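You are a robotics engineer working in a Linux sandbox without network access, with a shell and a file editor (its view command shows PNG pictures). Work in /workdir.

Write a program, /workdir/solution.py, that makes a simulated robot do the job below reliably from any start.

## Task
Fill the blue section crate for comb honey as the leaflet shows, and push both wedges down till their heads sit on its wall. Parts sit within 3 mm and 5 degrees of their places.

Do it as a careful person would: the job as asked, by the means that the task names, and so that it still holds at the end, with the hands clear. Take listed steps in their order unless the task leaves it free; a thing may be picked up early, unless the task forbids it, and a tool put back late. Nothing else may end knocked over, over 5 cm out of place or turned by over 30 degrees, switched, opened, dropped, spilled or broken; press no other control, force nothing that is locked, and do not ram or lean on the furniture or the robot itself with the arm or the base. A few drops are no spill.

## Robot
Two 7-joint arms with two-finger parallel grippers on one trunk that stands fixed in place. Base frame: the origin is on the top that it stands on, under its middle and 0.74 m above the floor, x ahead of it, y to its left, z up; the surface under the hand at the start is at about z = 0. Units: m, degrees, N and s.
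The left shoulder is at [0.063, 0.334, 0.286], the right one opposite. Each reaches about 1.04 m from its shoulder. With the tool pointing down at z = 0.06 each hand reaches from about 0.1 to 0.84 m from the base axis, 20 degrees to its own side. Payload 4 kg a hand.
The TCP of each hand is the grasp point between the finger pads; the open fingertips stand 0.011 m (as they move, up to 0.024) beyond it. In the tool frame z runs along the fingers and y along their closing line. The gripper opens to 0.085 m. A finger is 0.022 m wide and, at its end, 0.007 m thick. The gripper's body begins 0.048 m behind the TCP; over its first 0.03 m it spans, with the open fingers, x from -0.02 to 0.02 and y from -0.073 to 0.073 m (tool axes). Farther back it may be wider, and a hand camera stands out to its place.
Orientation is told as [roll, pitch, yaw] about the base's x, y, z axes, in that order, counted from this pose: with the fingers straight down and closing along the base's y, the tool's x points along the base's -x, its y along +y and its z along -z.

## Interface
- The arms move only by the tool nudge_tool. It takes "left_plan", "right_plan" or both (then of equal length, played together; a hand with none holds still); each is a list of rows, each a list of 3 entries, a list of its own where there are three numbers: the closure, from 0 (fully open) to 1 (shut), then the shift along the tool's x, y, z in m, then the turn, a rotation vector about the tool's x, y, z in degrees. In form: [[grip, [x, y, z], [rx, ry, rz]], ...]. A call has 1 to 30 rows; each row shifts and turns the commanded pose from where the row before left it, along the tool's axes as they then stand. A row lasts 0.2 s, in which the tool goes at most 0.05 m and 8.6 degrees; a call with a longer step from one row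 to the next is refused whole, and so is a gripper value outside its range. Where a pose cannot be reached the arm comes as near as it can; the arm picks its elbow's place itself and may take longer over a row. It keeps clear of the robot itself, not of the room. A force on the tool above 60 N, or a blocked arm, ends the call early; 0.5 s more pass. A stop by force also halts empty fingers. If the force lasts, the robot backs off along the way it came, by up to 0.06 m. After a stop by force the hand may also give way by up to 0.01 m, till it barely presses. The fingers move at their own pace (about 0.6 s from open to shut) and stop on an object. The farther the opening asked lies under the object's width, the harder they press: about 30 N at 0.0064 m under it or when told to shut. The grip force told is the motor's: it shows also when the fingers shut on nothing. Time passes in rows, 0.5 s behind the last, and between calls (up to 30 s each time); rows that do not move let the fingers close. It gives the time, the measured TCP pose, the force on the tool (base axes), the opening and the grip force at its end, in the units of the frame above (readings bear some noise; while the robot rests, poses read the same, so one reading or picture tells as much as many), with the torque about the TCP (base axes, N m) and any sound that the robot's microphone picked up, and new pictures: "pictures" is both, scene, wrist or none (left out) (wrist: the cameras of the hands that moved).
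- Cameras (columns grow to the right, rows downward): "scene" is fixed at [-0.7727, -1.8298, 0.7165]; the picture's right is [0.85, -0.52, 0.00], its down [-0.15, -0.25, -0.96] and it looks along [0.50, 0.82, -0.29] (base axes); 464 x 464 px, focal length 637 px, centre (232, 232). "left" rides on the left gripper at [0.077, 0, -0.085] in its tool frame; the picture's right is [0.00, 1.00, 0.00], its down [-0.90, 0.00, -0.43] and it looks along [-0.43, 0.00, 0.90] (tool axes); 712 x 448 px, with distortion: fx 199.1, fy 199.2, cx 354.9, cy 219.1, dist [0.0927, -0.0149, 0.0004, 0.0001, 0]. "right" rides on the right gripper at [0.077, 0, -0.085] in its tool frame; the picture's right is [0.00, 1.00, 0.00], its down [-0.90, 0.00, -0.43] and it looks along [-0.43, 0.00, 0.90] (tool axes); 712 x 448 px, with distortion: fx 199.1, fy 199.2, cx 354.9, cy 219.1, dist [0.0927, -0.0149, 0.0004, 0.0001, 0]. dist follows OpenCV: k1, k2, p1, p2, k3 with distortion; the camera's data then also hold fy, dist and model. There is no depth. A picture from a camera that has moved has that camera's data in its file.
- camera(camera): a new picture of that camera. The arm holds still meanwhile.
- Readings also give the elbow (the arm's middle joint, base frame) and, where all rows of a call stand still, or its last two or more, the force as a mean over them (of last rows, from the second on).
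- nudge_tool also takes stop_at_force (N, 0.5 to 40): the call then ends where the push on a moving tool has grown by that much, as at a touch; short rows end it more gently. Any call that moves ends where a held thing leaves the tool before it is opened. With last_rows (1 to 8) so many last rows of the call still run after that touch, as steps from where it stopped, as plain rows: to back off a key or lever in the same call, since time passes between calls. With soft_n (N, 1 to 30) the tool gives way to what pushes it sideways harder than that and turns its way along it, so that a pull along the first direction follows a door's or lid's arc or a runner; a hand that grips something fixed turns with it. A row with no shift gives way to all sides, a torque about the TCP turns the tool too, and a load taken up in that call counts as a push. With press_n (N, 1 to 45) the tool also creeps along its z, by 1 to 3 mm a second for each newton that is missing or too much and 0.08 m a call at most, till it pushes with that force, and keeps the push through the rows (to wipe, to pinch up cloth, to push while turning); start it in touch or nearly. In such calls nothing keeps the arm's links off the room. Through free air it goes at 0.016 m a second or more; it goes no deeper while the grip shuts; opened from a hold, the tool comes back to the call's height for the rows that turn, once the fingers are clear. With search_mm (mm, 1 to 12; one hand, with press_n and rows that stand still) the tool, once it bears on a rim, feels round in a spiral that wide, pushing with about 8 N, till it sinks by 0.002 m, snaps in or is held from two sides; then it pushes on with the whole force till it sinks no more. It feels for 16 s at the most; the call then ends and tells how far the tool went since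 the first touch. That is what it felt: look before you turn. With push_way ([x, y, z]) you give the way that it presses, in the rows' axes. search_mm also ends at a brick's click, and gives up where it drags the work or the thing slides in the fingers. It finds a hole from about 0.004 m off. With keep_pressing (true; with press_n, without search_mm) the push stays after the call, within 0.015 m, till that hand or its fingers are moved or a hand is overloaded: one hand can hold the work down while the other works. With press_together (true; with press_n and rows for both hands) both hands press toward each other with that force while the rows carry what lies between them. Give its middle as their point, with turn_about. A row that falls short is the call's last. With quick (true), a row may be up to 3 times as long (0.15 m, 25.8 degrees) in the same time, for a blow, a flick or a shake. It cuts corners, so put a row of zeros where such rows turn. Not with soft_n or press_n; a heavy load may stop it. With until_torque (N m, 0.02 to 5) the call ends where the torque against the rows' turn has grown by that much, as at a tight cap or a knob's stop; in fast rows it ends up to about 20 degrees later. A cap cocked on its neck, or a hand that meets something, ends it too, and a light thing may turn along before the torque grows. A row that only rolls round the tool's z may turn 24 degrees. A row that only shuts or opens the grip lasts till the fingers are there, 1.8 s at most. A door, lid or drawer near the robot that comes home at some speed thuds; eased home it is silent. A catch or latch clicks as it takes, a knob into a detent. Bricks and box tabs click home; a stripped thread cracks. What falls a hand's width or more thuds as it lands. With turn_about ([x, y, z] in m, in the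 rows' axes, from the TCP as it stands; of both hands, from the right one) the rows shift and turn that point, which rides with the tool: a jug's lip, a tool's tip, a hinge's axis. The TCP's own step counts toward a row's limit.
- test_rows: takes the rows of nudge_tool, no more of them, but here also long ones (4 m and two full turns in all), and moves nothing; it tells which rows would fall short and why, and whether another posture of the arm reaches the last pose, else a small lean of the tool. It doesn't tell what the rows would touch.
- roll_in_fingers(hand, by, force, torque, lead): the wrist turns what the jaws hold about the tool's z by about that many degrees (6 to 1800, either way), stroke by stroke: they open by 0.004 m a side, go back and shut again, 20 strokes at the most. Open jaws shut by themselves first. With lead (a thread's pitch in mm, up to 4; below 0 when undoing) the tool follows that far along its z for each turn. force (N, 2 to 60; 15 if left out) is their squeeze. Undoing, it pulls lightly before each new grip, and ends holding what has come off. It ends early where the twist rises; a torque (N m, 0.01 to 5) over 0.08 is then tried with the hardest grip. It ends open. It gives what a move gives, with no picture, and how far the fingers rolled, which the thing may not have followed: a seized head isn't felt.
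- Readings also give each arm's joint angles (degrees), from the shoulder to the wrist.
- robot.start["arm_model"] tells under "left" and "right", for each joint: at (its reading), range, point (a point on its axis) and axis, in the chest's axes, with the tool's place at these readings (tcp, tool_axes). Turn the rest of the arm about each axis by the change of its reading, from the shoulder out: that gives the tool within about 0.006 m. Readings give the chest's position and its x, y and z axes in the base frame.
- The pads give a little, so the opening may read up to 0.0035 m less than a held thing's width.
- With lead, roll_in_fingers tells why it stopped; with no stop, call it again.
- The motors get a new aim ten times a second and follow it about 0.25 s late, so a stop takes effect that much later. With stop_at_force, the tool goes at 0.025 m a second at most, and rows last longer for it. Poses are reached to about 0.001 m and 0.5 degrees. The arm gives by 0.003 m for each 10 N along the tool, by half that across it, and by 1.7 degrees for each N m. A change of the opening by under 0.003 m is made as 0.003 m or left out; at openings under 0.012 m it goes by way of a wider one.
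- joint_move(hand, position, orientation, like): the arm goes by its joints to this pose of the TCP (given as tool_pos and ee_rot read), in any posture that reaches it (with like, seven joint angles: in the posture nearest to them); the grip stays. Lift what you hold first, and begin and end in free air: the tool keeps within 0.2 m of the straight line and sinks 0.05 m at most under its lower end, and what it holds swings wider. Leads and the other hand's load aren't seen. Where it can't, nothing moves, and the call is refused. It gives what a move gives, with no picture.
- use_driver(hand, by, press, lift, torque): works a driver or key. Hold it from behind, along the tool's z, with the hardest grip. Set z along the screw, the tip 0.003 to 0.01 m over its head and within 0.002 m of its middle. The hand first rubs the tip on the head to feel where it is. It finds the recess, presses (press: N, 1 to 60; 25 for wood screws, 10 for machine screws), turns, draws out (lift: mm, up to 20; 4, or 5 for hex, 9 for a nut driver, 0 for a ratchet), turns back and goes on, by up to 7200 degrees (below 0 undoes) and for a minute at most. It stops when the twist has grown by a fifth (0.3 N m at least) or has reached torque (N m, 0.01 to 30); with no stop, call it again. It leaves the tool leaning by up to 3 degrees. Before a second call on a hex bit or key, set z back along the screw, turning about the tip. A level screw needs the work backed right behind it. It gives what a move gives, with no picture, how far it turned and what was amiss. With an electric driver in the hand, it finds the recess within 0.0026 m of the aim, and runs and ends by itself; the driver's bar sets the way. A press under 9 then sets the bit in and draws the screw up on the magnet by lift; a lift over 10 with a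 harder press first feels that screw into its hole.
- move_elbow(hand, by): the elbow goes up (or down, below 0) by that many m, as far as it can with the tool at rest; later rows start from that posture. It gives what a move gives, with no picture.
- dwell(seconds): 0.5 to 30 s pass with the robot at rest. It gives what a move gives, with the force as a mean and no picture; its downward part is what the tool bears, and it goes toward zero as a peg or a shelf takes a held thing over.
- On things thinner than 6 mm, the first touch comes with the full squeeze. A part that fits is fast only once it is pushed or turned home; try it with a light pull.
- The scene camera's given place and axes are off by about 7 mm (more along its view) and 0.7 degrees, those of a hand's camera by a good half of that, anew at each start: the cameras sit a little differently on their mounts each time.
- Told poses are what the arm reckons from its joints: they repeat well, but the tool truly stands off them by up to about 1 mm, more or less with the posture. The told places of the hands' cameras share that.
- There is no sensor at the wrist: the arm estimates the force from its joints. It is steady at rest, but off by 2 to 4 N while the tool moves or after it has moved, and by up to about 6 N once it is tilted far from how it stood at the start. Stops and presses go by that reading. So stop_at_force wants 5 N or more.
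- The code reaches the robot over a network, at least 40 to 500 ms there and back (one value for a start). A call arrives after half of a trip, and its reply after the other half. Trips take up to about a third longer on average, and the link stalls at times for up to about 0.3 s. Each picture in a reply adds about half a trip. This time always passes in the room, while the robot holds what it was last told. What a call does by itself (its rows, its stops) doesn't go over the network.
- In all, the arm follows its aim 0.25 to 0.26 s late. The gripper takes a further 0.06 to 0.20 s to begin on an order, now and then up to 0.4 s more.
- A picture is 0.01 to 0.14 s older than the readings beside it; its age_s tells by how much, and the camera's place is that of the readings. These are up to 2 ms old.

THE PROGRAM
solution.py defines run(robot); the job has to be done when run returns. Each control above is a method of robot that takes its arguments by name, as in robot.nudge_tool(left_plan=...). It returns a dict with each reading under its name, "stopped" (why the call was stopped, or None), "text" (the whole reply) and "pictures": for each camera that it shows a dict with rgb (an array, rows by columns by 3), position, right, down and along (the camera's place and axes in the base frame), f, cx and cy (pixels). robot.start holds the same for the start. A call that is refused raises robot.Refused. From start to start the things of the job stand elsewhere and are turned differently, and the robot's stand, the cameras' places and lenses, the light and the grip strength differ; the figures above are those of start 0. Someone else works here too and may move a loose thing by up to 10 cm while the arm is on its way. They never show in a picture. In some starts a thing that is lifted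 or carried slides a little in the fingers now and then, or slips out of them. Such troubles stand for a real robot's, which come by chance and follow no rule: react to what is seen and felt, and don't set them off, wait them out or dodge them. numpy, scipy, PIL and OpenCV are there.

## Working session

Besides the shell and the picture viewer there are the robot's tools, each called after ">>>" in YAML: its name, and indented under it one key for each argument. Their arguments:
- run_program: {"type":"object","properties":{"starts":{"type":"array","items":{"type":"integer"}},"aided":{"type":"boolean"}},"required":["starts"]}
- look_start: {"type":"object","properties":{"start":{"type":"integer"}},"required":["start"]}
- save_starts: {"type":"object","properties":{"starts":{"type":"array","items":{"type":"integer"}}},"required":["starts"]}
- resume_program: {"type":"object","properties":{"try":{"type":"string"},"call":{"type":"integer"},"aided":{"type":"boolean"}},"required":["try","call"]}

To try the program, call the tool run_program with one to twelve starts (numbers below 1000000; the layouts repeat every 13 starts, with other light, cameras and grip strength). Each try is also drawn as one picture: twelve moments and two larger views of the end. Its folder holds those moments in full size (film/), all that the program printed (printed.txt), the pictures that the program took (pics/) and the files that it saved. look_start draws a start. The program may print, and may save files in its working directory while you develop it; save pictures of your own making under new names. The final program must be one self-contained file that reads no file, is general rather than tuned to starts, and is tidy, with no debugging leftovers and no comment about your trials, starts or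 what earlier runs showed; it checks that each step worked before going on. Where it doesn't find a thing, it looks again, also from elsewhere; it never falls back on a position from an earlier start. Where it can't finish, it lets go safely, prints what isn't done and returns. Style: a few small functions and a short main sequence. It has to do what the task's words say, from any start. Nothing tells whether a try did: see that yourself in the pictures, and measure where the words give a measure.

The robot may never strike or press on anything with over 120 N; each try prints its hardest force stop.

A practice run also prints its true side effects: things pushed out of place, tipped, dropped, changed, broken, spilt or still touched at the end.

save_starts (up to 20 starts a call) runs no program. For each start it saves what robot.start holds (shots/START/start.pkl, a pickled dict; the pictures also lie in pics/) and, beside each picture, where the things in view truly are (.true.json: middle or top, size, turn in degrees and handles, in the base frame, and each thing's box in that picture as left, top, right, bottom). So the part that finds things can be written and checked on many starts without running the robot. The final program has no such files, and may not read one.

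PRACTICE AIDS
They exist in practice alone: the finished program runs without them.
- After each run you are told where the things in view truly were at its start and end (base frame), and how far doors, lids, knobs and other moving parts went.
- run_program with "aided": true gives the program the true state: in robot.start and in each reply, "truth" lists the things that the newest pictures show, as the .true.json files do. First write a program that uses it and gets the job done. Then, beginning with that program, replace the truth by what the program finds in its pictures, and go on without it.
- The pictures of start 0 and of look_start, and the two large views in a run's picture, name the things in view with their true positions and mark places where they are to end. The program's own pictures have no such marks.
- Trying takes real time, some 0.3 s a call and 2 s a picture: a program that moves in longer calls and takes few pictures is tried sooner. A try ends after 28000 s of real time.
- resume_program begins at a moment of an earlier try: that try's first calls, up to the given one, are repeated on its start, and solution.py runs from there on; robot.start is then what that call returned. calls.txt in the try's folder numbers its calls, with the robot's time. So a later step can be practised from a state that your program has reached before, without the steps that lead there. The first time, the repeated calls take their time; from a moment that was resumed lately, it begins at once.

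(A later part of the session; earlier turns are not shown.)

View /tmp/m.png

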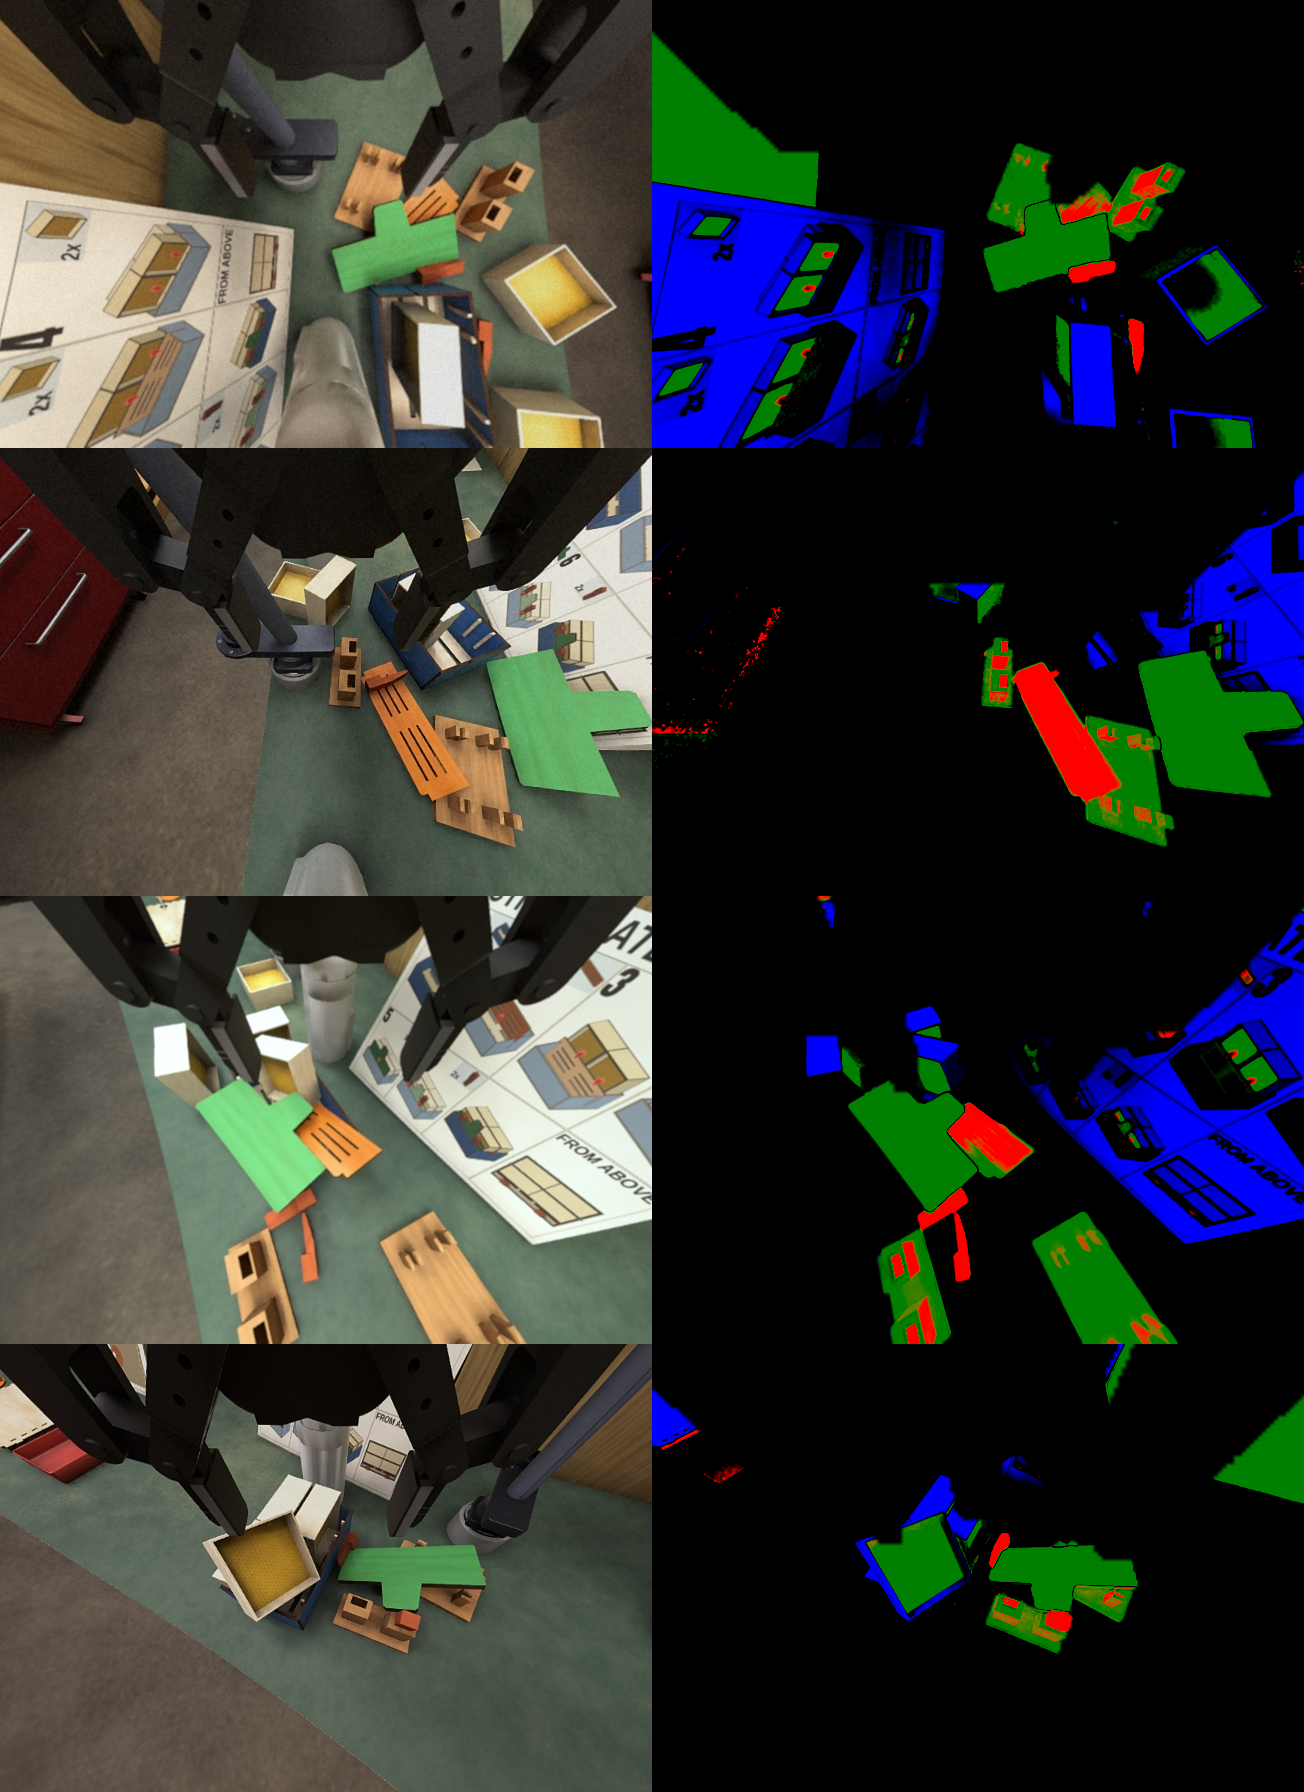

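```bash
cd /workdir && wc -l src/*.py && cat src/a_geometry.py src/b_parts.py
```

```text
  147 src/a_geometry.py
   64 src/b_parts.py
  133 src/c_arms.py
  153 src/d_pictures.py
  139 src/e_fitting.py
   65 src/ea_finding.py
  315 src/f_robot.py
  159 src/g_planning.py
  256 src/h_job.py
 1431 total
"""Fills the section crate as its leaflet shows: separator, back row, front row, follower, wedges."""
from contextlib import suppress
from dataclasses import dataclass, replace
from functools import cached_property, lru_cache
from itertools import islice, permutations, product

import cv2
import numpy as np
from scipy import ndimage
from scipy.spatial.transform import Rotation

MM = 0.001
HANDS = ("left", "right")
UP = np.array([0.0, 0.0, 1.0])
DOWN = np.diag([-1.0, 1.0, -1.0, 1.0])
inv = np.linalg.inv


class Trouble(Exception):
    """A step did not work."""


# ---------------------------------------------------------------- geometry

def pose(x=0.0, y=0.0, z=0.0, roll=0.0, pitch=0.0, yaw=0.0):
    T = np.eye(4)
    T[:3, :3] = Rotation.from_euler("xyz", [roll, pitch, yaw], degrees=True).as_matrix()
    T[:3, 3] = x, y, z
    return T


def twist(v):
    """The pose made of a shift v[:3] and a rotation vector v[3:]."""
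    T = np.eye(4)
    T[:3, :3] = cv2.Rodrigues(np.array(v[3:], float))[0]
    T[:3, 3] = v[:3]
    return T


def between(A, B):
    """Shift and rotation vector from pose A to pose B, in A's axes."""
    D = inv(A) @ B
    return np.r_[D[:3, 3], Rotation.from_matrix(D[:3, :3]).as_rotvec()]


def apart(A, B):
    """Distance and angle in degrees between two poses."""
    v = between(A, B)
    return np.array([norm(v[:3]), np.degrees(norm(v[3:]))])


def apply(T, points):
    return points @ np.swapaxes(T[..., :3, :3], -1, -2) + T[..., None, :3, 3]


def raised(T, height):
    return pose(z=height) @ T


def aligned(T, direction, pivot):
    """T, turned about a point till its axis that is nearest to the direction lies along it."""
    axes = np.c_[T[:3, :3], -T[:3, :3]]
    return pose(*pivot) @ twist(np.r_[0, 0, 0, np.cross(axes[:, (direction @ axes).argmax()], direction)]) @ pose(*-pivot) @ T


def norm(v):
    return np.linalg.norm(v, axis=-1)


def unit(v):
    return v / np.maximum(norm(v), 1e-12)[..., None]


def rod_distance(points, a, b, radius):
    along = b - a
    t = np.clip(((points - a) * along).sum(-1) / (along * along).sum(-1), 0, 1)
    return norm(points - a - t[..., None] * along) - radius


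def block(x, y, z, top_x=None, top_y=None):
    """The corners of a box from three ranges in mm; its top may span other ranges than its foot."""
    levels = (z[0], x, y), (z[1], top_x or x, top_y or y)
    return np.array([[a, b, c] for c, xs, ys in levels for a in xs for b in ys]) * MM


def mirrored(blocks, axis):
    return blocks + [b * (1 - 2 * np.eye(3)[axis]) for b in blocks]


class Solid:
    """A union of blocks."""

    def __init__(self, blocks):
        self.corners = np.array(blocks)
        a, b, c = (self.corners[:, i] for i in ([0, 4, 0, 2, 0, 1], [1, 5, 1, 3, 2, 3], [2, 6, 4, 6, 4, 5]))
        normals = unit(np.cross(b - a, c - a))
        normals *= np.sign((normals * (a - self.corners.mean(1, keepdims=True))).sum(-1))[..., None]
        self.planes = np.dstack([normals, -(normals * a).sum(-1)]).swapaxes(0, 1).reshape(-1, 4).astype(np.float32)
        self.low, self.high = self.corners.min((0, 1)), self.corners.max((0, 1))
        self.middle, self.radius = (self.low + self.high) / 2, norm(self.high - self.low) / 2

    def heights(self, points):
        """How far points lie outside the faces, by face, block and point."""
        heights = self.planes[:, :3] @ points.reshape(-1, 3).T.astype(np.float32) + self.planes[:, 3:]
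        return heights.reshape(6, len(self.corners), -1)

    def distance(self, points):
        """Distance of points from the nearest block's outermost face; below 0 inside."""
        return self.heights(points).max(0).min(0).reshape(points.shape[:-1])

    def blocks_way(self, eye, points):
        """Whether the straight way from the eye to each point leads through the solid."""
        outside = self.heights(eye)
        rate = self.heights(points) - outside
        cross, inward = -outside / (rate + 1e-12), rate < 0
        return ((cross * inward).max(0).clip(0) < np.where(inward, 1, cross).min(0).clip(None, 1)).any(0)

    @lru_cache
    def edges(self, step):
        """Points on the blocks' edges and the edges' directions."""
        points, directions = [], []
        for corners, i, bit in product(self.corners, range(8), (1, 2, 4)):
            if not i & bit:
                along = corners[i + bit] - corners[i]
                count = int(norm(along) / step) + 1
                points += [corners[i] + k * along for k in (np.arange(count) + 0.5) / count]
                directions += [unit(along)] * count
        return np.array(points), np.array(directions)

    @lru_cache
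    def creases(self, step):
        """The edge points at which the solid's surface bends, with their directions."""
        points, directions = self.edges(step)
        u, v = (np.eye(3)[(np.abs(directions).argmax(1) + k) % 3] * 0.3 * MM for k in (1, 2))
        filled = sum(self.distance(points + a * u + b * v) < 0 for a, b in product((-1, 1), repeat=2))
        return points[filled % 2 == 1], directions[filled % 2 == 1]

    @lru_cache
    def surface(self, step):
        """Points spread over the faces and corners."""
        points = []
        for c in self.corners:
            shares = [np.linspace(0, 1, int(norm(c[bit] - c[0]) / step) + 2) for bit in (4, 2, 1)]
            k = np.array([k for k in product(*shares) if 0 in k or 1 in k])
            points.append(np.einsum("ni,nj,nk->nijk", *np.stack([1 - k.T, k.T], -1)).reshape(-1, 8) @ c)
        points = np.vstack(points)
        return points[self.distance(points) > -0.1 * MM]

# ---------------------------------------------------------------- the parts
# Each has its origin in the middle of its foot, x along its length and z up.

SHAPES = {
    "crate": Solid(
        mirrored([block((-114, 114), (61.5, 66.5), (0, 75))], 1)
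        + [block((-94, 94), y, (0, 5)) for y in ((-61.5, -36.3), (-27.4, 7.3), (16, 48.1), (57, 61.5))]
        + [block((-14.5, 14.5), (-61.5, 61.5), (0, 5))]
        + mirrored([block((109, 114), (-61.5, 9.1), (0, 75)), block((109, 114), (12.8, 61.5), (0, 75)),
                    block((109, 114), (9.1, 12.8), (0, 25)), block((94, 109), (-61.5, 61.5), (0, 5)),
                    block((46, 52), (-61.5, -56.5), (30, 75)), block((78, 84), (-61.5, -56.5), (30, 75))], 0)),
    "section": Solid(
        [block((-54, 54), (-24, 24), z) for z in ((0, 3), (105, 108))] + [block((-51, 51), (-0.5, 0.5), (3, 105))]
        + mirrored([block((51, 54), (-24, 24), (3, 105))], 0)),
    "separator": Solid(
        [block((-108, 108), (-1.5, 1.5), (0, 11.5))]
        + [block(x, (-1.5, 1.5), (11.5, 74)) for x in ((-118, -94), (-14, 14), (94, 118))]
        + [block(x, (-1.5, 1.5), z) for x in ((-94, -14), (14, 94)) for z in ((11.5, 18), (22, 34), (38, 50), (54, 74))]),
    "follower": Solid([block((-108, 108), (-5, 5), (0, 85)), block((-30, 30), (-5, 5), (85, 135), top_x=(-24, 24))]),
    "wedge": Solid([block((-12, 12), (-2, 3), (0, 52), top_y=(-2, 10)), block((-12, 12), (-10, 10), (52, 82))]),
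    "wedge rack": Solid([block((-65, 65), (-30, 30), (0, 10))] + mirrored([block((15, 55), (-15, 15), (10, 60))], 0)),
    "open pads": Solid(mirrored([block((-11, 11), (42.6, 49), (-26.4, 10))], 1)),
}


@lru_cache
def shape_with(kind, contents):
    return Solid(np.vstack([SHAPES[kind].corners] + [apply(part.pose, part.shape.corners) for part in contents]))


@dataclass(eq=False)
class Thing:
    """A thing and where it is. Its contents are things given in its own axes."""
    kind: str
    pose: np.ndarray
    contents: tuple = ()

    @property
    def shape(self):
        return shape_with(self.kind, self.contents) if self.contents else SHAPES[self.kind]

    @property
    def middle(self):
        return apply(self.pose, self.shape.middle[None])[0]


BENCH_WIDTH, LEAFLET_HEIGHT, LEAFLET_FEET = 0.70, 0.27, (0.13, 0.31)


@dataclass
class Bench:
    """The bench, in axes whose x runs out from the wall behind it, and how far out leaflets may stand along that wall."""
    frame: np.ndarray
    stations: tuple = (0,)
    feet: tuple = LEAFLET_FEET[1:]

    def depth(self, points):
        return (points - self.frame[:3, 3]) @ self.frame[:3, 0]

    def gap(self, points):
        """Distance of points from the bench and from the leaflets, which stand like tents."""
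        depth, along, z = np.moveaxis(apply(inv(self.frame), points), -1, 0)
        return np.minimum(z, np.maximum(z - LEAFLET_HEIGHT, 0.94 * (depth - np.interp(along, self.stations, self.feet)) + 0.34 * z))
```

```bash
cd /workdir && cat src/c_arms.py src/d_pictures.py
```

```text
# ---------------------------------------------------------------- the arms' shape and reach

SHOULDER = {"left": np.array([0.06, 0.33, 0.2857]), "right": np.array([0.06, -0.33, 0.2857])}
JOINT_SIGN = {"left": np.array([-1, 1, 1, 1, 1, 1, 1]), "right": np.array([1, 1, -1, 1, -1, 1, -1])}
UPPER_ARM, FOREARM, HAND_LENGTH, LINK_RADIUS = 0.4208, 0.3144, 0.3095, 0.047
JOINT_RANGE = np.array([[-175, -126, -175, 2, -175, -117, -175], [175, 126, 175, 145, 175, 117, 175]])
FLANGE = np.diag([-1.0, -1.0, 1.0])
FULL_OPENING = 0.085
MAST = [((0, 0, 0), (0, 0, 0.03), 0.05), ((0.025, 0, 0.085), (-0.09, 0, 0.085), 0.033),
        ((-0.005, 0, 0.1), (-0.14, 0, 0.76), 0.022), ((-0.14, -0.03, 0.85), (-0.14, 0.03, 0.85), 0.07)]


def fingertip(opening):
    """How far the fingertips stand beyond the TCP."""
    return np.interp(opening, [0, 0.024, 0.048, 0.06, 0.085], [0.024, 0.0235, 0.021, 0.019, 0.0115])


@lru_cache
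def fingers(opening):
    """Pads, knuckles, links and palm in the tool's axes."""
    w, t = opening / 2 / MM, fingertip(opening) / MM
    bend = np.interp(opening, [0, 0.06, 0.085], [-62, -80, -88])
    finger = [block((-11, 11), (w, w + 6.5), (t - 38, t)), block((-8, 8), (w + 6.5, w + 13), (t - 38, t - 5)),
              block((-14, 14), (w, w + 30), (t - 52, t - 39)),
              block((-14, 14), (50, 69), (bend - 7, t - 48), top_y=(w + 15, w + 31)),
              block((-19.5, 19.5), (6, 20), (-60, t - 38), top_y=(w, w + 13))]
    return Solid(mirrored(finger, 1) + [block((-20, 20), (-32, 32), (-80, -48)), block((-32, 32), (-42, 42), (-100, -72))])


WRIST = Solid([block((-34, 34), (-34, 34), (-190, -100)), block((62, 104), (-16, 16), (-114, -66)),
               block((34, 86), (-46, 46), (-178, -150)), block((-62, -34), (-18, 18), (-122, -84))])


def hand_points(opening, step=0.02):
    return np.vstack([fingers(round(opening, 3)).surface(step), WRIST.surface(max(2 * step, 0.015))])


def turn(axis, angles):
    return Rotation.from_rotvec(np.outer(angles, np.eye(3)["xyz".index(axis)])).as_matrix()


def links(hand, joints):
    """Elbows, wrists and tool poses for rows of joint angles."""
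    a = np.radians(np.atleast_2d(joints) * JOINT_SIGN[hand]).T
    R = turn("z", a[0]) @ turn("y", a[1])
    elbow = SHOULDER[hand] + UPPER_ARM * R[:, :, 2]
    R = R @ turn("z", a[2]) @ turn("y", a[3])
    wrist = elbow + FOREARM * R[:, :, 2]
    R = R @ turn("z", a[4]) @ turn("y", a[5]) @ turn("z", a[6]) @ FLANGE
    T = np.tile(np.eye(4), (len(R), 1, 1))
    T[:, :3, :3], T[:, :3, 3] = R, wrist + HAND_LENGTH * R[:, :, 2]
    return elbow, wrist, T


def posture(hand, tools, swivel=0.0):
    """Elbow-up joint angles for tool poses, NaN where they are out of reach."""
    tools = np.reshape(tools, (-1, 4, 4))
    reach = tools[:, :3, 3] - HAND_LENGTH * tools[:, :3, 2] - SHOULDER[hand]
    length = norm(reach)[:, None]
    along = reach / length
    side = np.cross([0, 0, 1], along)
    side /= norm(side)[:, None]
    out = np.cos(np.radians(swivel)) * np.cross(along, side) + np.sin(np.radians(swivel)) * side
    cos = (UPPER_ARM ** 2 + length ** 2 - FOREARM ** 2) / (2 * UPPER_ARM * length)
    reached, cos = cos[:, 0] < 1, np.minimum(cos, 1)
    upper = cos * along + np.sqrt(1 - cos ** 2) * out
    lean = np.where((upper * along)[:, :2].sum(1) < 0, -1, 1)
    a1, a2 = np.arctan2(lean * upper[:, 1], lean * upper[:, 0]), lean * np.arccos(np.clip(upper[:, 2], -1, 1))
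    R = turn("z", a1) @ turn("y", a2)
    fore = np.einsum("nji,nj->ni", R, reach - UPPER_ARM * upper)
    a3, a4 = np.arctan2(fore[:, 1], fore[:, 0]), np.arctan2(norm(fore[:, :2]), fore[:, 2])
    M = np.swapaxes(R @ turn("z", a3) @ turn("y", a4), 1, 2) @ tools[:, :3, :3] @ FLANGE
    a5, a6 = np.arctan2(M[:, 1, 2], M[:, 0, 2]), np.arccos(np.clip(M[:, 2, 2], -1, 1))
    joints = np.degrees(np.c_[a1, a2, a3, a4, a5, a6, np.arctan2(M[:, 2, 1], -M[:, 2, 0])]) * JOINT_SIGN[hand]
    return np.where(reached[:, None], joints, np.nan)


def joint_room(joints):
    """Degrees left to the nearest joint limit; a stretched elbow counts as one."""
    room = np.minimum(joints - JOINT_RANGE[0], JOINT_RANGE[1] - joints)
    room[..., 3] = np.minimum(room[..., 3], (joints[..., 3] - 10) / 2)
    return np.nan_to_num(room.min(-1), nan=-90)


def arm_rods(hand, joints):
    (elbow,), (wrist,), (T,) = links(hand, joints)
    a, b, c, d, e = apply(T, np.array([[0, 0, -0.08], [0, 0.04, -0.05], [0, -0.04, -0.05], [0.08, 0, -0.09], [0.06, 0, -0.16]]))
    return [(SHOULDER[hand], elbow, LINK_RADIUS), (elbow, wrist, LINK_RADIUS), (wrist, a, LINK_RADIUS),
            (b, c, 0.06), (d, e, 0.04)]


def other(hand):
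    return HANDS[hand == "left"]


@dataclass
class Room:
    """What an arm has to keep clear of."""
    bench: Bench
    things: list
    other_arm: np.ndarray

    def robot_gap(self, hand, joints, points):
        """For each posture, the distance of arm, hand and load from the rest of the robot and the wall."""
        elbow, wrist, T = links(hand, joints)
        shoulder = SHOULDER[hand] + 0 * elbow
        k = np.linspace(0, 1, 7)[:, None, None]
        upper, fore, neck = (np.swapaxes(a + k * (b - a), 0, 1) for a, b in
                             ((shoulder + 0.3 * (elbow - shoulder), elbow), (elbow, wrist), (wrist, wrist + 0.13 * T[:, :3, 2])))
        cloud = np.concatenate([upper, fore, neck, apply(T, points)], 1)
        radius = np.where(np.arange(cloud.shape[1]) < 21, LINK_RADIUS, 0)
        foot = np.array([1, 1, 0])
        gap = self.bench.depth(cloud)
        far = SHOULDER[other(hand)]
        for a, b, r in MAST + arm_rods(other(hand), self.other_arm) + [(far * foot, far, LINK_RADIUS + 0.005)]:
            gap = np.minimum(gap, rod_distance(cloud, np.array(a), np.array(b), r))
        own = np.minimum(rod_distance(cloud[:, 14:], SHOULDER[hand] * foot, SHOULDER[hand], LINK_RADIUS + 0.005),
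                         rod_distance(cloud[:, 14:], shoulder[:, None], elbow[:, None], LINK_RADIUS))
        gap[:, 14:] = np.minimum(gap[:, 14:], own)
        return (gap - radius).min(1)

    def thing_gap(self, tools, points):
        """For each tool pose, the distance of points that ride on it from the bench and what stands there."""
        cloud = apply(np.reshape(tools, (-1, 4, 4)), points)
        gap = self.bench.gap(cloud).min(1)
        for thing in self.things:
            local = apply(inv(thing.pose), cloud)
            near = (np.maximum(thing.shape.low - local, local - thing.shape.high) < 0.04).all(-1)
            distance = np.ones(near.shape)
            distance[near] = thing.shape.distance(local[near])
            gap = np.minimum(gap, distance.min(1))
        return gap

# ---------------------------------------------------------------- pictures

BENCH_SHADE = (-0.09, -0.19, 4.7)


def ramp(x, low, high):
    return np.clip((x - low) / (high - low), 0, 1)


def shades(rgb):
    """For each pixel the logarithms of red over green, of blue over green and of its brightness."""
    r, g, b = np.log(cv2.GaussianBlur(rgb, (0, 0), 0.7) + 6).transpose(2, 0, 1)
    return np.dstack([r - g, b - g, np.maximum(r, g)])


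def colour_maps(rgb, cast):
    """How much each pixel looks like each material, from 0 to 1."""
    u, v, light = (shades(rgb) - cast).astype(np.float32).transpose(2, 0, 1)
    lit = ramp(light + v.clip(0), 3.2, 3.6)
    bright = ramp(light, min(5.05, 5.47 - cast[2]), min(5.35, 5.54 - cast[2]))
    return {"greenish": ramp(u, 0.04, 0) * ramp(u, -0.36, -0.28) * ramp(v, -0.03, -0.08) * ramp(v, -0.42, -0.34) * ramp(light, 5.45, 5.35) * lit,
            "bench": ramp(np.abs(u - BENCH_SHADE[0]), 0.08, 0.06) * ramp(np.abs(v - BENCH_SHADE[1]), 0.08, 0.06) * (1 - bright) * lit,
            "wood": ramp(u, 0.12, 0.2) * ramp(u, 0.5, 0.42) * ramp(v, -0.3, -0.42) * lit,
            "floor": ramp(u, 0.05, 0.1) * ramp(u, 0.34, 0.28) * ramp(v, -0.32, -0.26) * ramp(light, 5.2, 5.0) * lit,
            "blue": ramp(u, -0.1, -0.25) * ramp(v, 0.08, 0.22),
            "pale": bright * ramp(u, -0.14, -0.08) * ramp(u, 0.24, 0.16) * ramp(v, -0.45, -0.35),
            "green": ramp(u, -0.1, -0.25) * ramp(v, -0.36, -0.48),
            "orange": ramp(u, 0.36, 0.48) * ramp(v, -0.25, -0.38),
            "brown": ramp(u, 0.18, 0.26) * ramp(v, -0.25, -0.36)}


class Lens:
    """A camera's projection."""

    def __init__(self, picture):
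        self.focal = np.array([picture["f"], picture.get("fy", picture["f"])])
        self.centre = np.array([picture["cx"], picture["cy"]]) - 0.5
        self.distortion = np.array(picture.get("dist", np.zeros(5)), float)
        self.size = picture["rgb"].shape[1::-1]
        coarse = np.stack(np.meshgrid(*(np.arange(1.5, n, 4) for n in self.size)), -1)
        flat = cv2.undistortPoints(((coarse - self.centre) / self.focal).reshape(-1, 1, 2), np.eye(3), self.distortion)
        self.rays = unit(np.dstack([flat.reshape(coarse.shape), np.ones(coarse.shape[:2])]))

    def pixels(self, local):
        """Pixels of points given in the camera's axes; far off the picture where they are not in front."""
        x, y = np.moveaxis(local[..., :2] / np.maximum(local[..., 2:], 1e-4), -1, 0)
        k1, k2, p1, p2 = self.distortion[:4]
        r = x * x + y * y
        gain = 1 + k1 * r + k2 * r * r
        bent = np.stack([x * gain + 2 * p1 * x * y + p2 * (r + 2 * x * x), y * gain + 2 * p2 * x * y + p1 * (r + 2 * y * y)], -1)
        return np.where((r < 4.5)[..., None], bent * self.focal + self.centre, -1000)


def told_frame(picture):
    frame = np.eye(4)
    frame[:3] = np.array([picture[k] for k in ("right", "down", "along", "position")]).T
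    frame[:3, :3] = Rotation.from_matrix(frame[:3, :3]).as_matrix()
    return frame


class Camera:
    """A camera, its colour cast, and where it sits: in its hand's tool axes, or in the room."""

    def __init__(self, picture, carrier):
        self.lens, self.cast, self.mount = Lens(picture), np.zeros(3), inv(carrier) @ told_frame(picture)


class View:
    """A picture, where it was taken from, and which of its pixels the robot doesn't cover."""

    def __init__(self, camera, rgb, carrier, rods=(), own_hand=None, other_hands=()):
        self.camera, self.lens, self.carrier, self.other_hands = camera, camera.lens, carrier, list(other_hands)
        self.rgb = rgb.astype(np.float32)
        rays = self.lens.rays.reshape(-1, 3)
        covered = own_hand.blocks_way(camera.mount[:3, 3], apply(camera.mount, rays)) if own_hand else np.zeros(len(rays), bool)
        for a, b, radius in rods:
            balls = apply(inv(self.frame), np.linspace(a, b, int(2 * norm(np.subtract(a, b)) / radius) + 2))
            along = (rays @ balls.T).clip(0)
            covered |= (norm(balls) ** 2 - along ** 2 < radius ** 2).any(1)
        free = cv2.erode((~covered).reshape(self.lens.rays.shape[:2]).astype(np.float32), np.ones((3, 3)))
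        self.free = cv2.resize(free, self.lens.size)

    @property
    def frame(self):
        return self.carrier @ self.camera.mount

    @cached_property
    def maps(self):
        return {name: np.uint8(255 * share * self.free) for name, share in colour_maps(self.rgb, self.camera.cast).items()}

    def project(self, points):
        return self.lens.pixels(apply(inv(self.frame), points))

    def shows(self, material, points):
        """How much the picture looks like a material at a two-dimensional array of points."""
        return sample(self.maps[material], self.project(points)) / np.float32(255)


def sample(image, pixels):
    """Picture values at a two-dimensional array of pixels; 0 outside."""
    return cv2.remap(image, pixels.astype(np.float32), None, cv2.INTER_LINEAR)


def plane(z, step, centre=(0.3, 0.0), half=(0.7, 1.1)):
    x, y = (np.arange(c - h, c + h, step) for c, h in zip(centre, half))
    return np.stack(np.broadcast_arrays(x[:, None], y[None, :], z), -1)


def find_bench(views):
    """The bench, as the strip of its colour with the wooden wall behind it and the floor before it."""
    grid = plane(0.0, 0.012)
    seen = {name: np.max([view.shows(name, grid) for view in views], 0) > 0.7 for name in ("greenish", "wood", "floor")}
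    bench = ndimage.binary_opening(seen["greenish"], np.ones((2, 2)))
    cells = [grid[mask][:, :2] for mask in (bench, seen["wood"] & ~bench, seen["floor"] & ~bench)]
    in_room = np.array([v.frame[:2, 3] for v in views] + [s[:2] for s in SHOULDER.values()])
    leeway = [0.05] * len(views) + [0.085] * len(SHOULDER)
    bins, width, wide, narrow = np.arange(-1.6, 1.6, 0.005), round(BENCH_WIDTH / 0.005), 40, 6
    front = np.arange(wide, len(bins) - width - wide)
    back, best = front + width, []
    for angle in np.radians(np.arange(0, 360, 1.0)):
        normal = np.array([np.cos(angle), np.sin(angle)])
        b, w, f = (np.r_[0, np.cumsum(np.histogram(c @ normal, bins)[0])] for c in cells)
        edge = b - w - f
        sharp = sum(s * (edge[i + narrow] - 2 * edge[i] + edge[i - narrow]) for s, i in ((1, front), (-1, back)))
        sides = w[back + wide] - w[back] + f[front] - f[front - wide] - f[back + wide] + f[back]
        score = (2 * (b[back] - b[front]) + 4 * sharp + sides) * (bins[back] > (in_room @ normal + leeway).max())
        best.append((score.max(), np.degrees(angle), bins[back[score.argmax()]]))
    _, angle, distance = max(best)
    return Bench(pose(yaw=angle) @ pose(distance, yaw=180))


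def balance(camera, views, bench):
    """Takes a camera's colour cast from how the bench looks in its views."""
    strip, own = apply(bench.frame, plane(0.0, 0.01, (0.5, 0), (0.17, 1.2))), [view for view in views if view.camera is camera]
    seen = np.vstack([sample(shades(view.rgb), view.project(strip))[view.shows("greenish", strip) > 0.9] for view in own])
    camera.cast = np.median(np.vstack([seen, BENCH_SHADE]), 0) - BENCH_SHADE
    for view in own:
        del view.maps


def find_leaflets(bench, views, things):
    """Narrows down where leaflets may stand: not where the bench shows or a known thing stands."""
    grid = plane(0.0, 0.005, (np.mean(LEAFLET_FEET), 0), (np.ptp(LEAFLET_FEET) / 2, 1.5))
    cells = apply(bench.frame, grid)
    free = np.max([view.shows("bench", cells) for view in views], 0) > 0.7
    free = ndimage.binary_opening(free, np.ones((3, 3)))
    for thing in things:
        free |= thing.shape.distance(apply(inv(thing.pose), cells)) < 0.015
    for post in (*SHOULDER.values(), 0):
        free |= norm((cells - post)[..., :2]) < 0.065
    free[-1] = True
    bench.stations, bench.feet = grid[0, :, 1], ndimage.maximum_filter1d(grid[free.argmax(0), 0, 0], 11) + 0.005
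```

```bash
cd /workdir && cat src/e_fitting.py src/ea_finding.py
```

```text
# ---------------------------------------------------------------- fitting shapes to pictures

def slack(x, y, z, roll, pitch, yaw):
    """How far a pose is likely to be off, from mm and degrees."""
    return np.r_[np.array([x, y, z]) * MM, np.radians([roll, pitch, yaw])]


STANDING, SEATED, FIXED = slack(20, 20, 1, 0.2, 0.2, 10), slack(2, 2, 2, 0.2, 0.2, 1), slack(*[0.001] * 6)
RAW_MOUNT, TURNED_MOUNT = slack(4, 4, 4, 0.4, 0.4, 0.4), slack(0.2, 0.2, 0.2, 0.4, 0.4, 0.4)
KNOWN_MOUNT, OTHER_ARM = slack(0.2, 0.2, 0.2, 0.12, 0.12, 0.12), slack(0.8, 0.8, 0.8, 0.15, 0.15, 0.15)
BLURS = (5, 2.5, 1.3, 0.8)


def in_sight(view, points, things):
    """Which of the points the view shows, with these things about."""
    eye = view.frame[:3, 3]
    shown = sample(view.free, view.project(points)[None])[0] > 0.99
    points = points + 0.6 * MM * unit(eye - points)
    for shape, T in [(thing.shape, thing.pose) for thing in things] + view.other_hands:
        near = shown & (rod_distance(apply(T, shape.middle[None]), eye, points, shape.radius) < 0)
        shown[near] = ~shape.blocks_way(apply(inv(T), eye[None])[0], apply(inv(T), points[near]))
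    return shown


class Trace:
    """The picture's edges across a thing's own, and how the thing's move there as it or the camera moves."""

    def __init__(self, view, thing, things, reach):
        self.view, self.thing = view, thing
        to_camera = inv(view.frame) @ thing.pose
        distance = norm(apply(to_camera, thing.shape.middle[None])[0])
        points, directions = thing.shape.creases(0.003 if distance < 1.3 * view.lens.focal[0] * MM else 0.006)
        grazed = thing.shape.distance(points + 0.006 * unit(inv(to_camera)[:3, 3] - points)) < 0.6 * MM
        shown = in_sight(view, apply(thing.pose, points), things) & ~grazed
        self.points, self.directions = points[shown], directions[shown]
        self.count = len(self.points)
        if not self.count:
            return
        local = apply(to_camera, self.points)
        self.pixels = view.lens.pixels(local)
        flow = np.stack([view.lens.pixels(local + 1e-5 * axis) - self.pixels for axis in np.eye(3)], -1) / 1e-5
        along = np.einsum("nij,nj->ni", flow, self.directions @ to_camera[:3, :3].T)
        self.weight = np.minimum(norm(along) * 0.002, 1)
        along = unit(along)
        self.across = along[:, ::-1] * (1, -1)
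        rate = np.einsum("ni,nij->nj", self.across, flow)
        own, carried = rate @ to_camera[:3, :3], -rate @ view.camera.mount[:3, :3].T
        self.rates = np.c_[own, np.cross(self.points, own), carried, np.cross(apply(view.camera.mount, local), carried)]
        steps = np.arange(-reach - 1, reach + 1.1, 0.5)
        line = self.pixels[:, None] + steps[:, None] * self.across[:, None]
        strip = np.mean([sample(view.rgb, line + k * along[:, None]) for k in (-2, -1, 0, 1, 2)], 0)
        change = norm(strip[:, 2:] - strip[:, :-2])
        before, here, after = change[:, :-2], change[:, 1:-1], change[:, 2:]
        contrast = here / (norm(strip[:, 2:-2]) + 60)
        self.strength = ((here > before) & (here >= after)) * ramp(contrast, 0.015, 0.08)
        self.offsets = steps[2:-2] + 0.25 * (after - before) / np.maximum(2 * here - before - after, 1e-6)

    def pull(self, motion, blur):
        """For each point, how far across its edge seems to lie, and how surely."""
        fits = self.strength * np.exp(-0.5 * ((self.offsets - (self.rates @ motion)[:, None]) / blur) ** 2)
        total = fits.sum(1)
        return (fits * self.offsets).sum(1) / (total + 1e-9), total / (total + 0.15) * self.weight


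def fit(views, slacks, others=(), mount_slack=KNOWN_MOUNT, blurs=BLURS):
    """Moves the things in slacks, and the cameras on their mounts, till their edges lie on those in the views."""
    things, cameras = list(slacks), list(dict.fromkeys(view.camera for view in views))
    stiffness = np.concatenate([*slacks.values(), *[mount_slack] * len(cameras)]) ** -2
    moved = np.zeros(len(stiffness))
    for blur in blurs:
        traces = [Trace(view, thing, [*things, *others], round(2.5 * blur) + 1) for view in views for thing in things]
        traces = [t for t in traces if t.count]
        columns = [np.r_[6 * things.index(t.thing) + np.arange(6), 6 * (len(things) + cameras.index(t.view.camera)) + np.arange(6)]
                   for t in traces]
        motion = 0 * moved
        for share in np.linspace(1, 0.6, 8):
            matrix, push = np.diag(stiffness), -stiffness * moved
            for trace, own in zip(traces, columns):
                offset, sure = trace.pull(motion[own], blur * share)
                weighted = trace.rates.T * sure / (0.6 + blur * share) ** 2
                matrix[np.ix_(own, own)] += weighted @ trace.rates
                push[own] += weighted @ offset
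            motion = np.linalg.solve(matrix, push)
        moved += motion
        steps = [twist(v) for v in motion.reshape(-1, 6)]
        for thing, step in zip(things, steps):
            thing.pose = thing.pose @ step
        for camera, step in zip(cameras, steps[len(things):]):
            camera.mount = step @ camera.mount


def support(views, thing, others):
    """The share of a thing's edges in view that the pictures show, and how many points tell so."""
    traces = [Trace(view, thing, [thing, *others], 2) for view in views]
    found, count = (sum(values) for values in zip((0, 0), *[(t.pull(np.zeros(12), 0.5)[1].sum(), t.weight.sum()) for t in traces if t.count]))
    return found / (count + 5), count


def examine(views, slacks, others, mount_slack=KNOWN_MOUNT, blurs=BLURS):
    """Fits the things and tells each one's support. The cameras' mounts stay as they were."""
    mounts = {view.camera: view.camera.mount for view in views}
    fit(views, slacks, others, mount_slack, blurs)
    shares = [support(views, thing, [t for t in (*slacks, *others) if t is not thing])[0] for thing in slacks]
    for camera, mount in mounts.items():
        camera.mount = mount
    return shares


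def best_fit(views, guesses, others, mount_slack, least=2):
    """Fits guess after guess till one's first thing is well supported, and gives that support and the guess's things.

    A guess is things with their slacks, and the blurs to use. A later guess has to fit clearly better than the first."""
    tried = []
    for slacks, blurs in guesses:
        shares = examine(views, slacks, others, mount_slack, blurs)
        tried.append((sum(shares) + 0.05 * (not tried), shares[0], *slacks))
        best = max(tried, key=lambda entry: entry[0])
        if len(tried) >= least and best[1] > 0.65:
            break
    return best[1:]


def around(thing):
    """Guesses for a thing that stands about where it is thought to."""
    yield {replace(thing): STANDING}, BLURS[2:]
    for x, y in (0, 0), (0, 0.008), (0, -0.008), (0.008, 0), (-0.008, 0):
        yield {replace(thing, pose=thing.pose @ pose(x, y)): STANDING}, BLURS


def calibrate(camera, views):
    """Corrects where a hand's camera sits, by the open fingers' pads in its pictures."""
    view = View(camera, np.mean([v.rgb for v in views if v.camera is camera], 0), np.eye(4))
    pads, told, tried = Thing("open pads", np.eye(4)), camera.mount, []
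    for shift in product((-0.004, 0, 0.004), repeat=3):
        camera.mount = pose(*shift) @ told
        fit([view], {pads: FIXED}, (), RAW_MOUNT, (8, *BLURS))
        tried.append((support([view], pads, ())[0], camera.mount))
    camera.mount = max(tried, key=lambda entry: entry[0])[1]

# ---------------------------------------------------------------- finding things

GRID, SEEN = 0.004, 0.5
# The material a thing is told by, the height of its foot, and the height above that at which it shows best.
SIGNS = {"crate": ("blue", 0, 0.05), "section": ("pale", 0, 0.107), "separator": ("orange", 0.01, 0.06),
         "follower": ("green", 0.01, 0.07), "wedge": ("orange", 0.01, 0.078), "wedge rack": ("brown", 0, 0.008)}


def slice_map(views, material, grid):
    """How much the views agree that there is this material at each point of the grid."""
    seen, total = 0, 0.2
    for view in views:
        pixels, weight = view.project(grid), np.minimum(1, view.lens.focal[0] * 2 * MM / norm(grid - view.frame[:3, 3])) ** 2
        seen, total = seen + weight * sample(view.maps[material], pixels) / 255, total + weight * sample(view.free, pixels)
    return (seen / total).astype(np.float32)


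def candidates(views, kind, bench, centre, radius):
    """Poses at which the colours suggest a thing of this kind, the likeliest first."""
    material, foot, height = SIGNS[kind]
    shape = SHAPES[kind]
    grid = plane(foot + height, GRID, centre, (radius + 0.13,) * 2)
    evidence = slice_map(views, material, grid)
    reach = GRID * (int(shape.high[0] / GRID) + 14.5)
    scores, yaws = [], np.arange(0, 180, 5)
    for yaw in yaws:
        distance = shape.distance(apply(pose(yaw=-yaw), plane(height, GRID, (GRID / 2,) * 2, (reach,) * 2)) * (1, 1, 0) + (0, 0, height))
        inside, around = ramp(distance, GRID, 0), ramp(distance, 0.006, 0.012) * (distance < 0.03)
        scores.append(cv2.filter2D(evidence, -1, inside / inside.sum() - 0.7 * around / around.sum()))
    depth = bench.depth(grid)
    best = np.max(scores, 0) * (depth > 0.18) * (depth < BENCH_WIDTH + 0.03) * (norm(grid[..., :2] - centre) < radius)
    peaks = np.argwhere((best == ndimage.maximum_filter(best, 9)) & (best > 0.05))
    for i, j in sorted(peaks, key=lambda cell: -best[tuple(cell)]):
        yield pose(*grid[i, j, :2], foot, yaw=yaws[np.argmax([s[i, j] for s in scores])])


def vacant(T, things):
    return all(apart(thing.pose, T)[0] > 0.03 for thing in things)


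def find(views, model, count, others, bench, centre, radius, mount_slack):
    """Up to so many more things like the model that stand round a centre, and whose edges the views show."""
    tried, found = [], []
    guesses = (T for T in candidates(views, model.kind, bench, centre, radius) if vacant(T, others))
    for guess in islice(guesses, count + 3):
        for flip in (0, 180) if model.kind == "crate" else (0,):
            tried.append(best_fit(views, around(replace(model, pose=guess @ pose(yaw=flip))), others, mount_slack))
        if sum(share > 0.65 for share, _ in tried) > count - (count == 1):
            break
    for share, thing in sorted(tried, key=lambda entry: -entry[0]):
        if share > SEEN and vacant(thing.pose, [*others, *found]):
            found.append(thing)
    return found[:count]


def wedges_in(rack, views, others):
    """The wedges that stand in the rack. Their heads sit off its middle, away from the side that overhangs."""
    wedges = [Thing("wedge", rack.pose @ pose(x, 0, 0.01)) for x in (-0.035, 0.035)]
    shares = examine(views, {rack: STANDING, **dict.fromkeys(wedges, STANDING)}, others)
    wedges = [wedge for wedge, share in zip(wedges, shares[1:]) if share > SEEN and vacant(wedge.pose, others)]
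    if sum(between(rack.pose, wedge.pose)[1] for wedge in wedges) < 0:
        for wedge in wedges:
            wedge.pose = wedge.pose @ pose(yaw=180)
    return wedges
```

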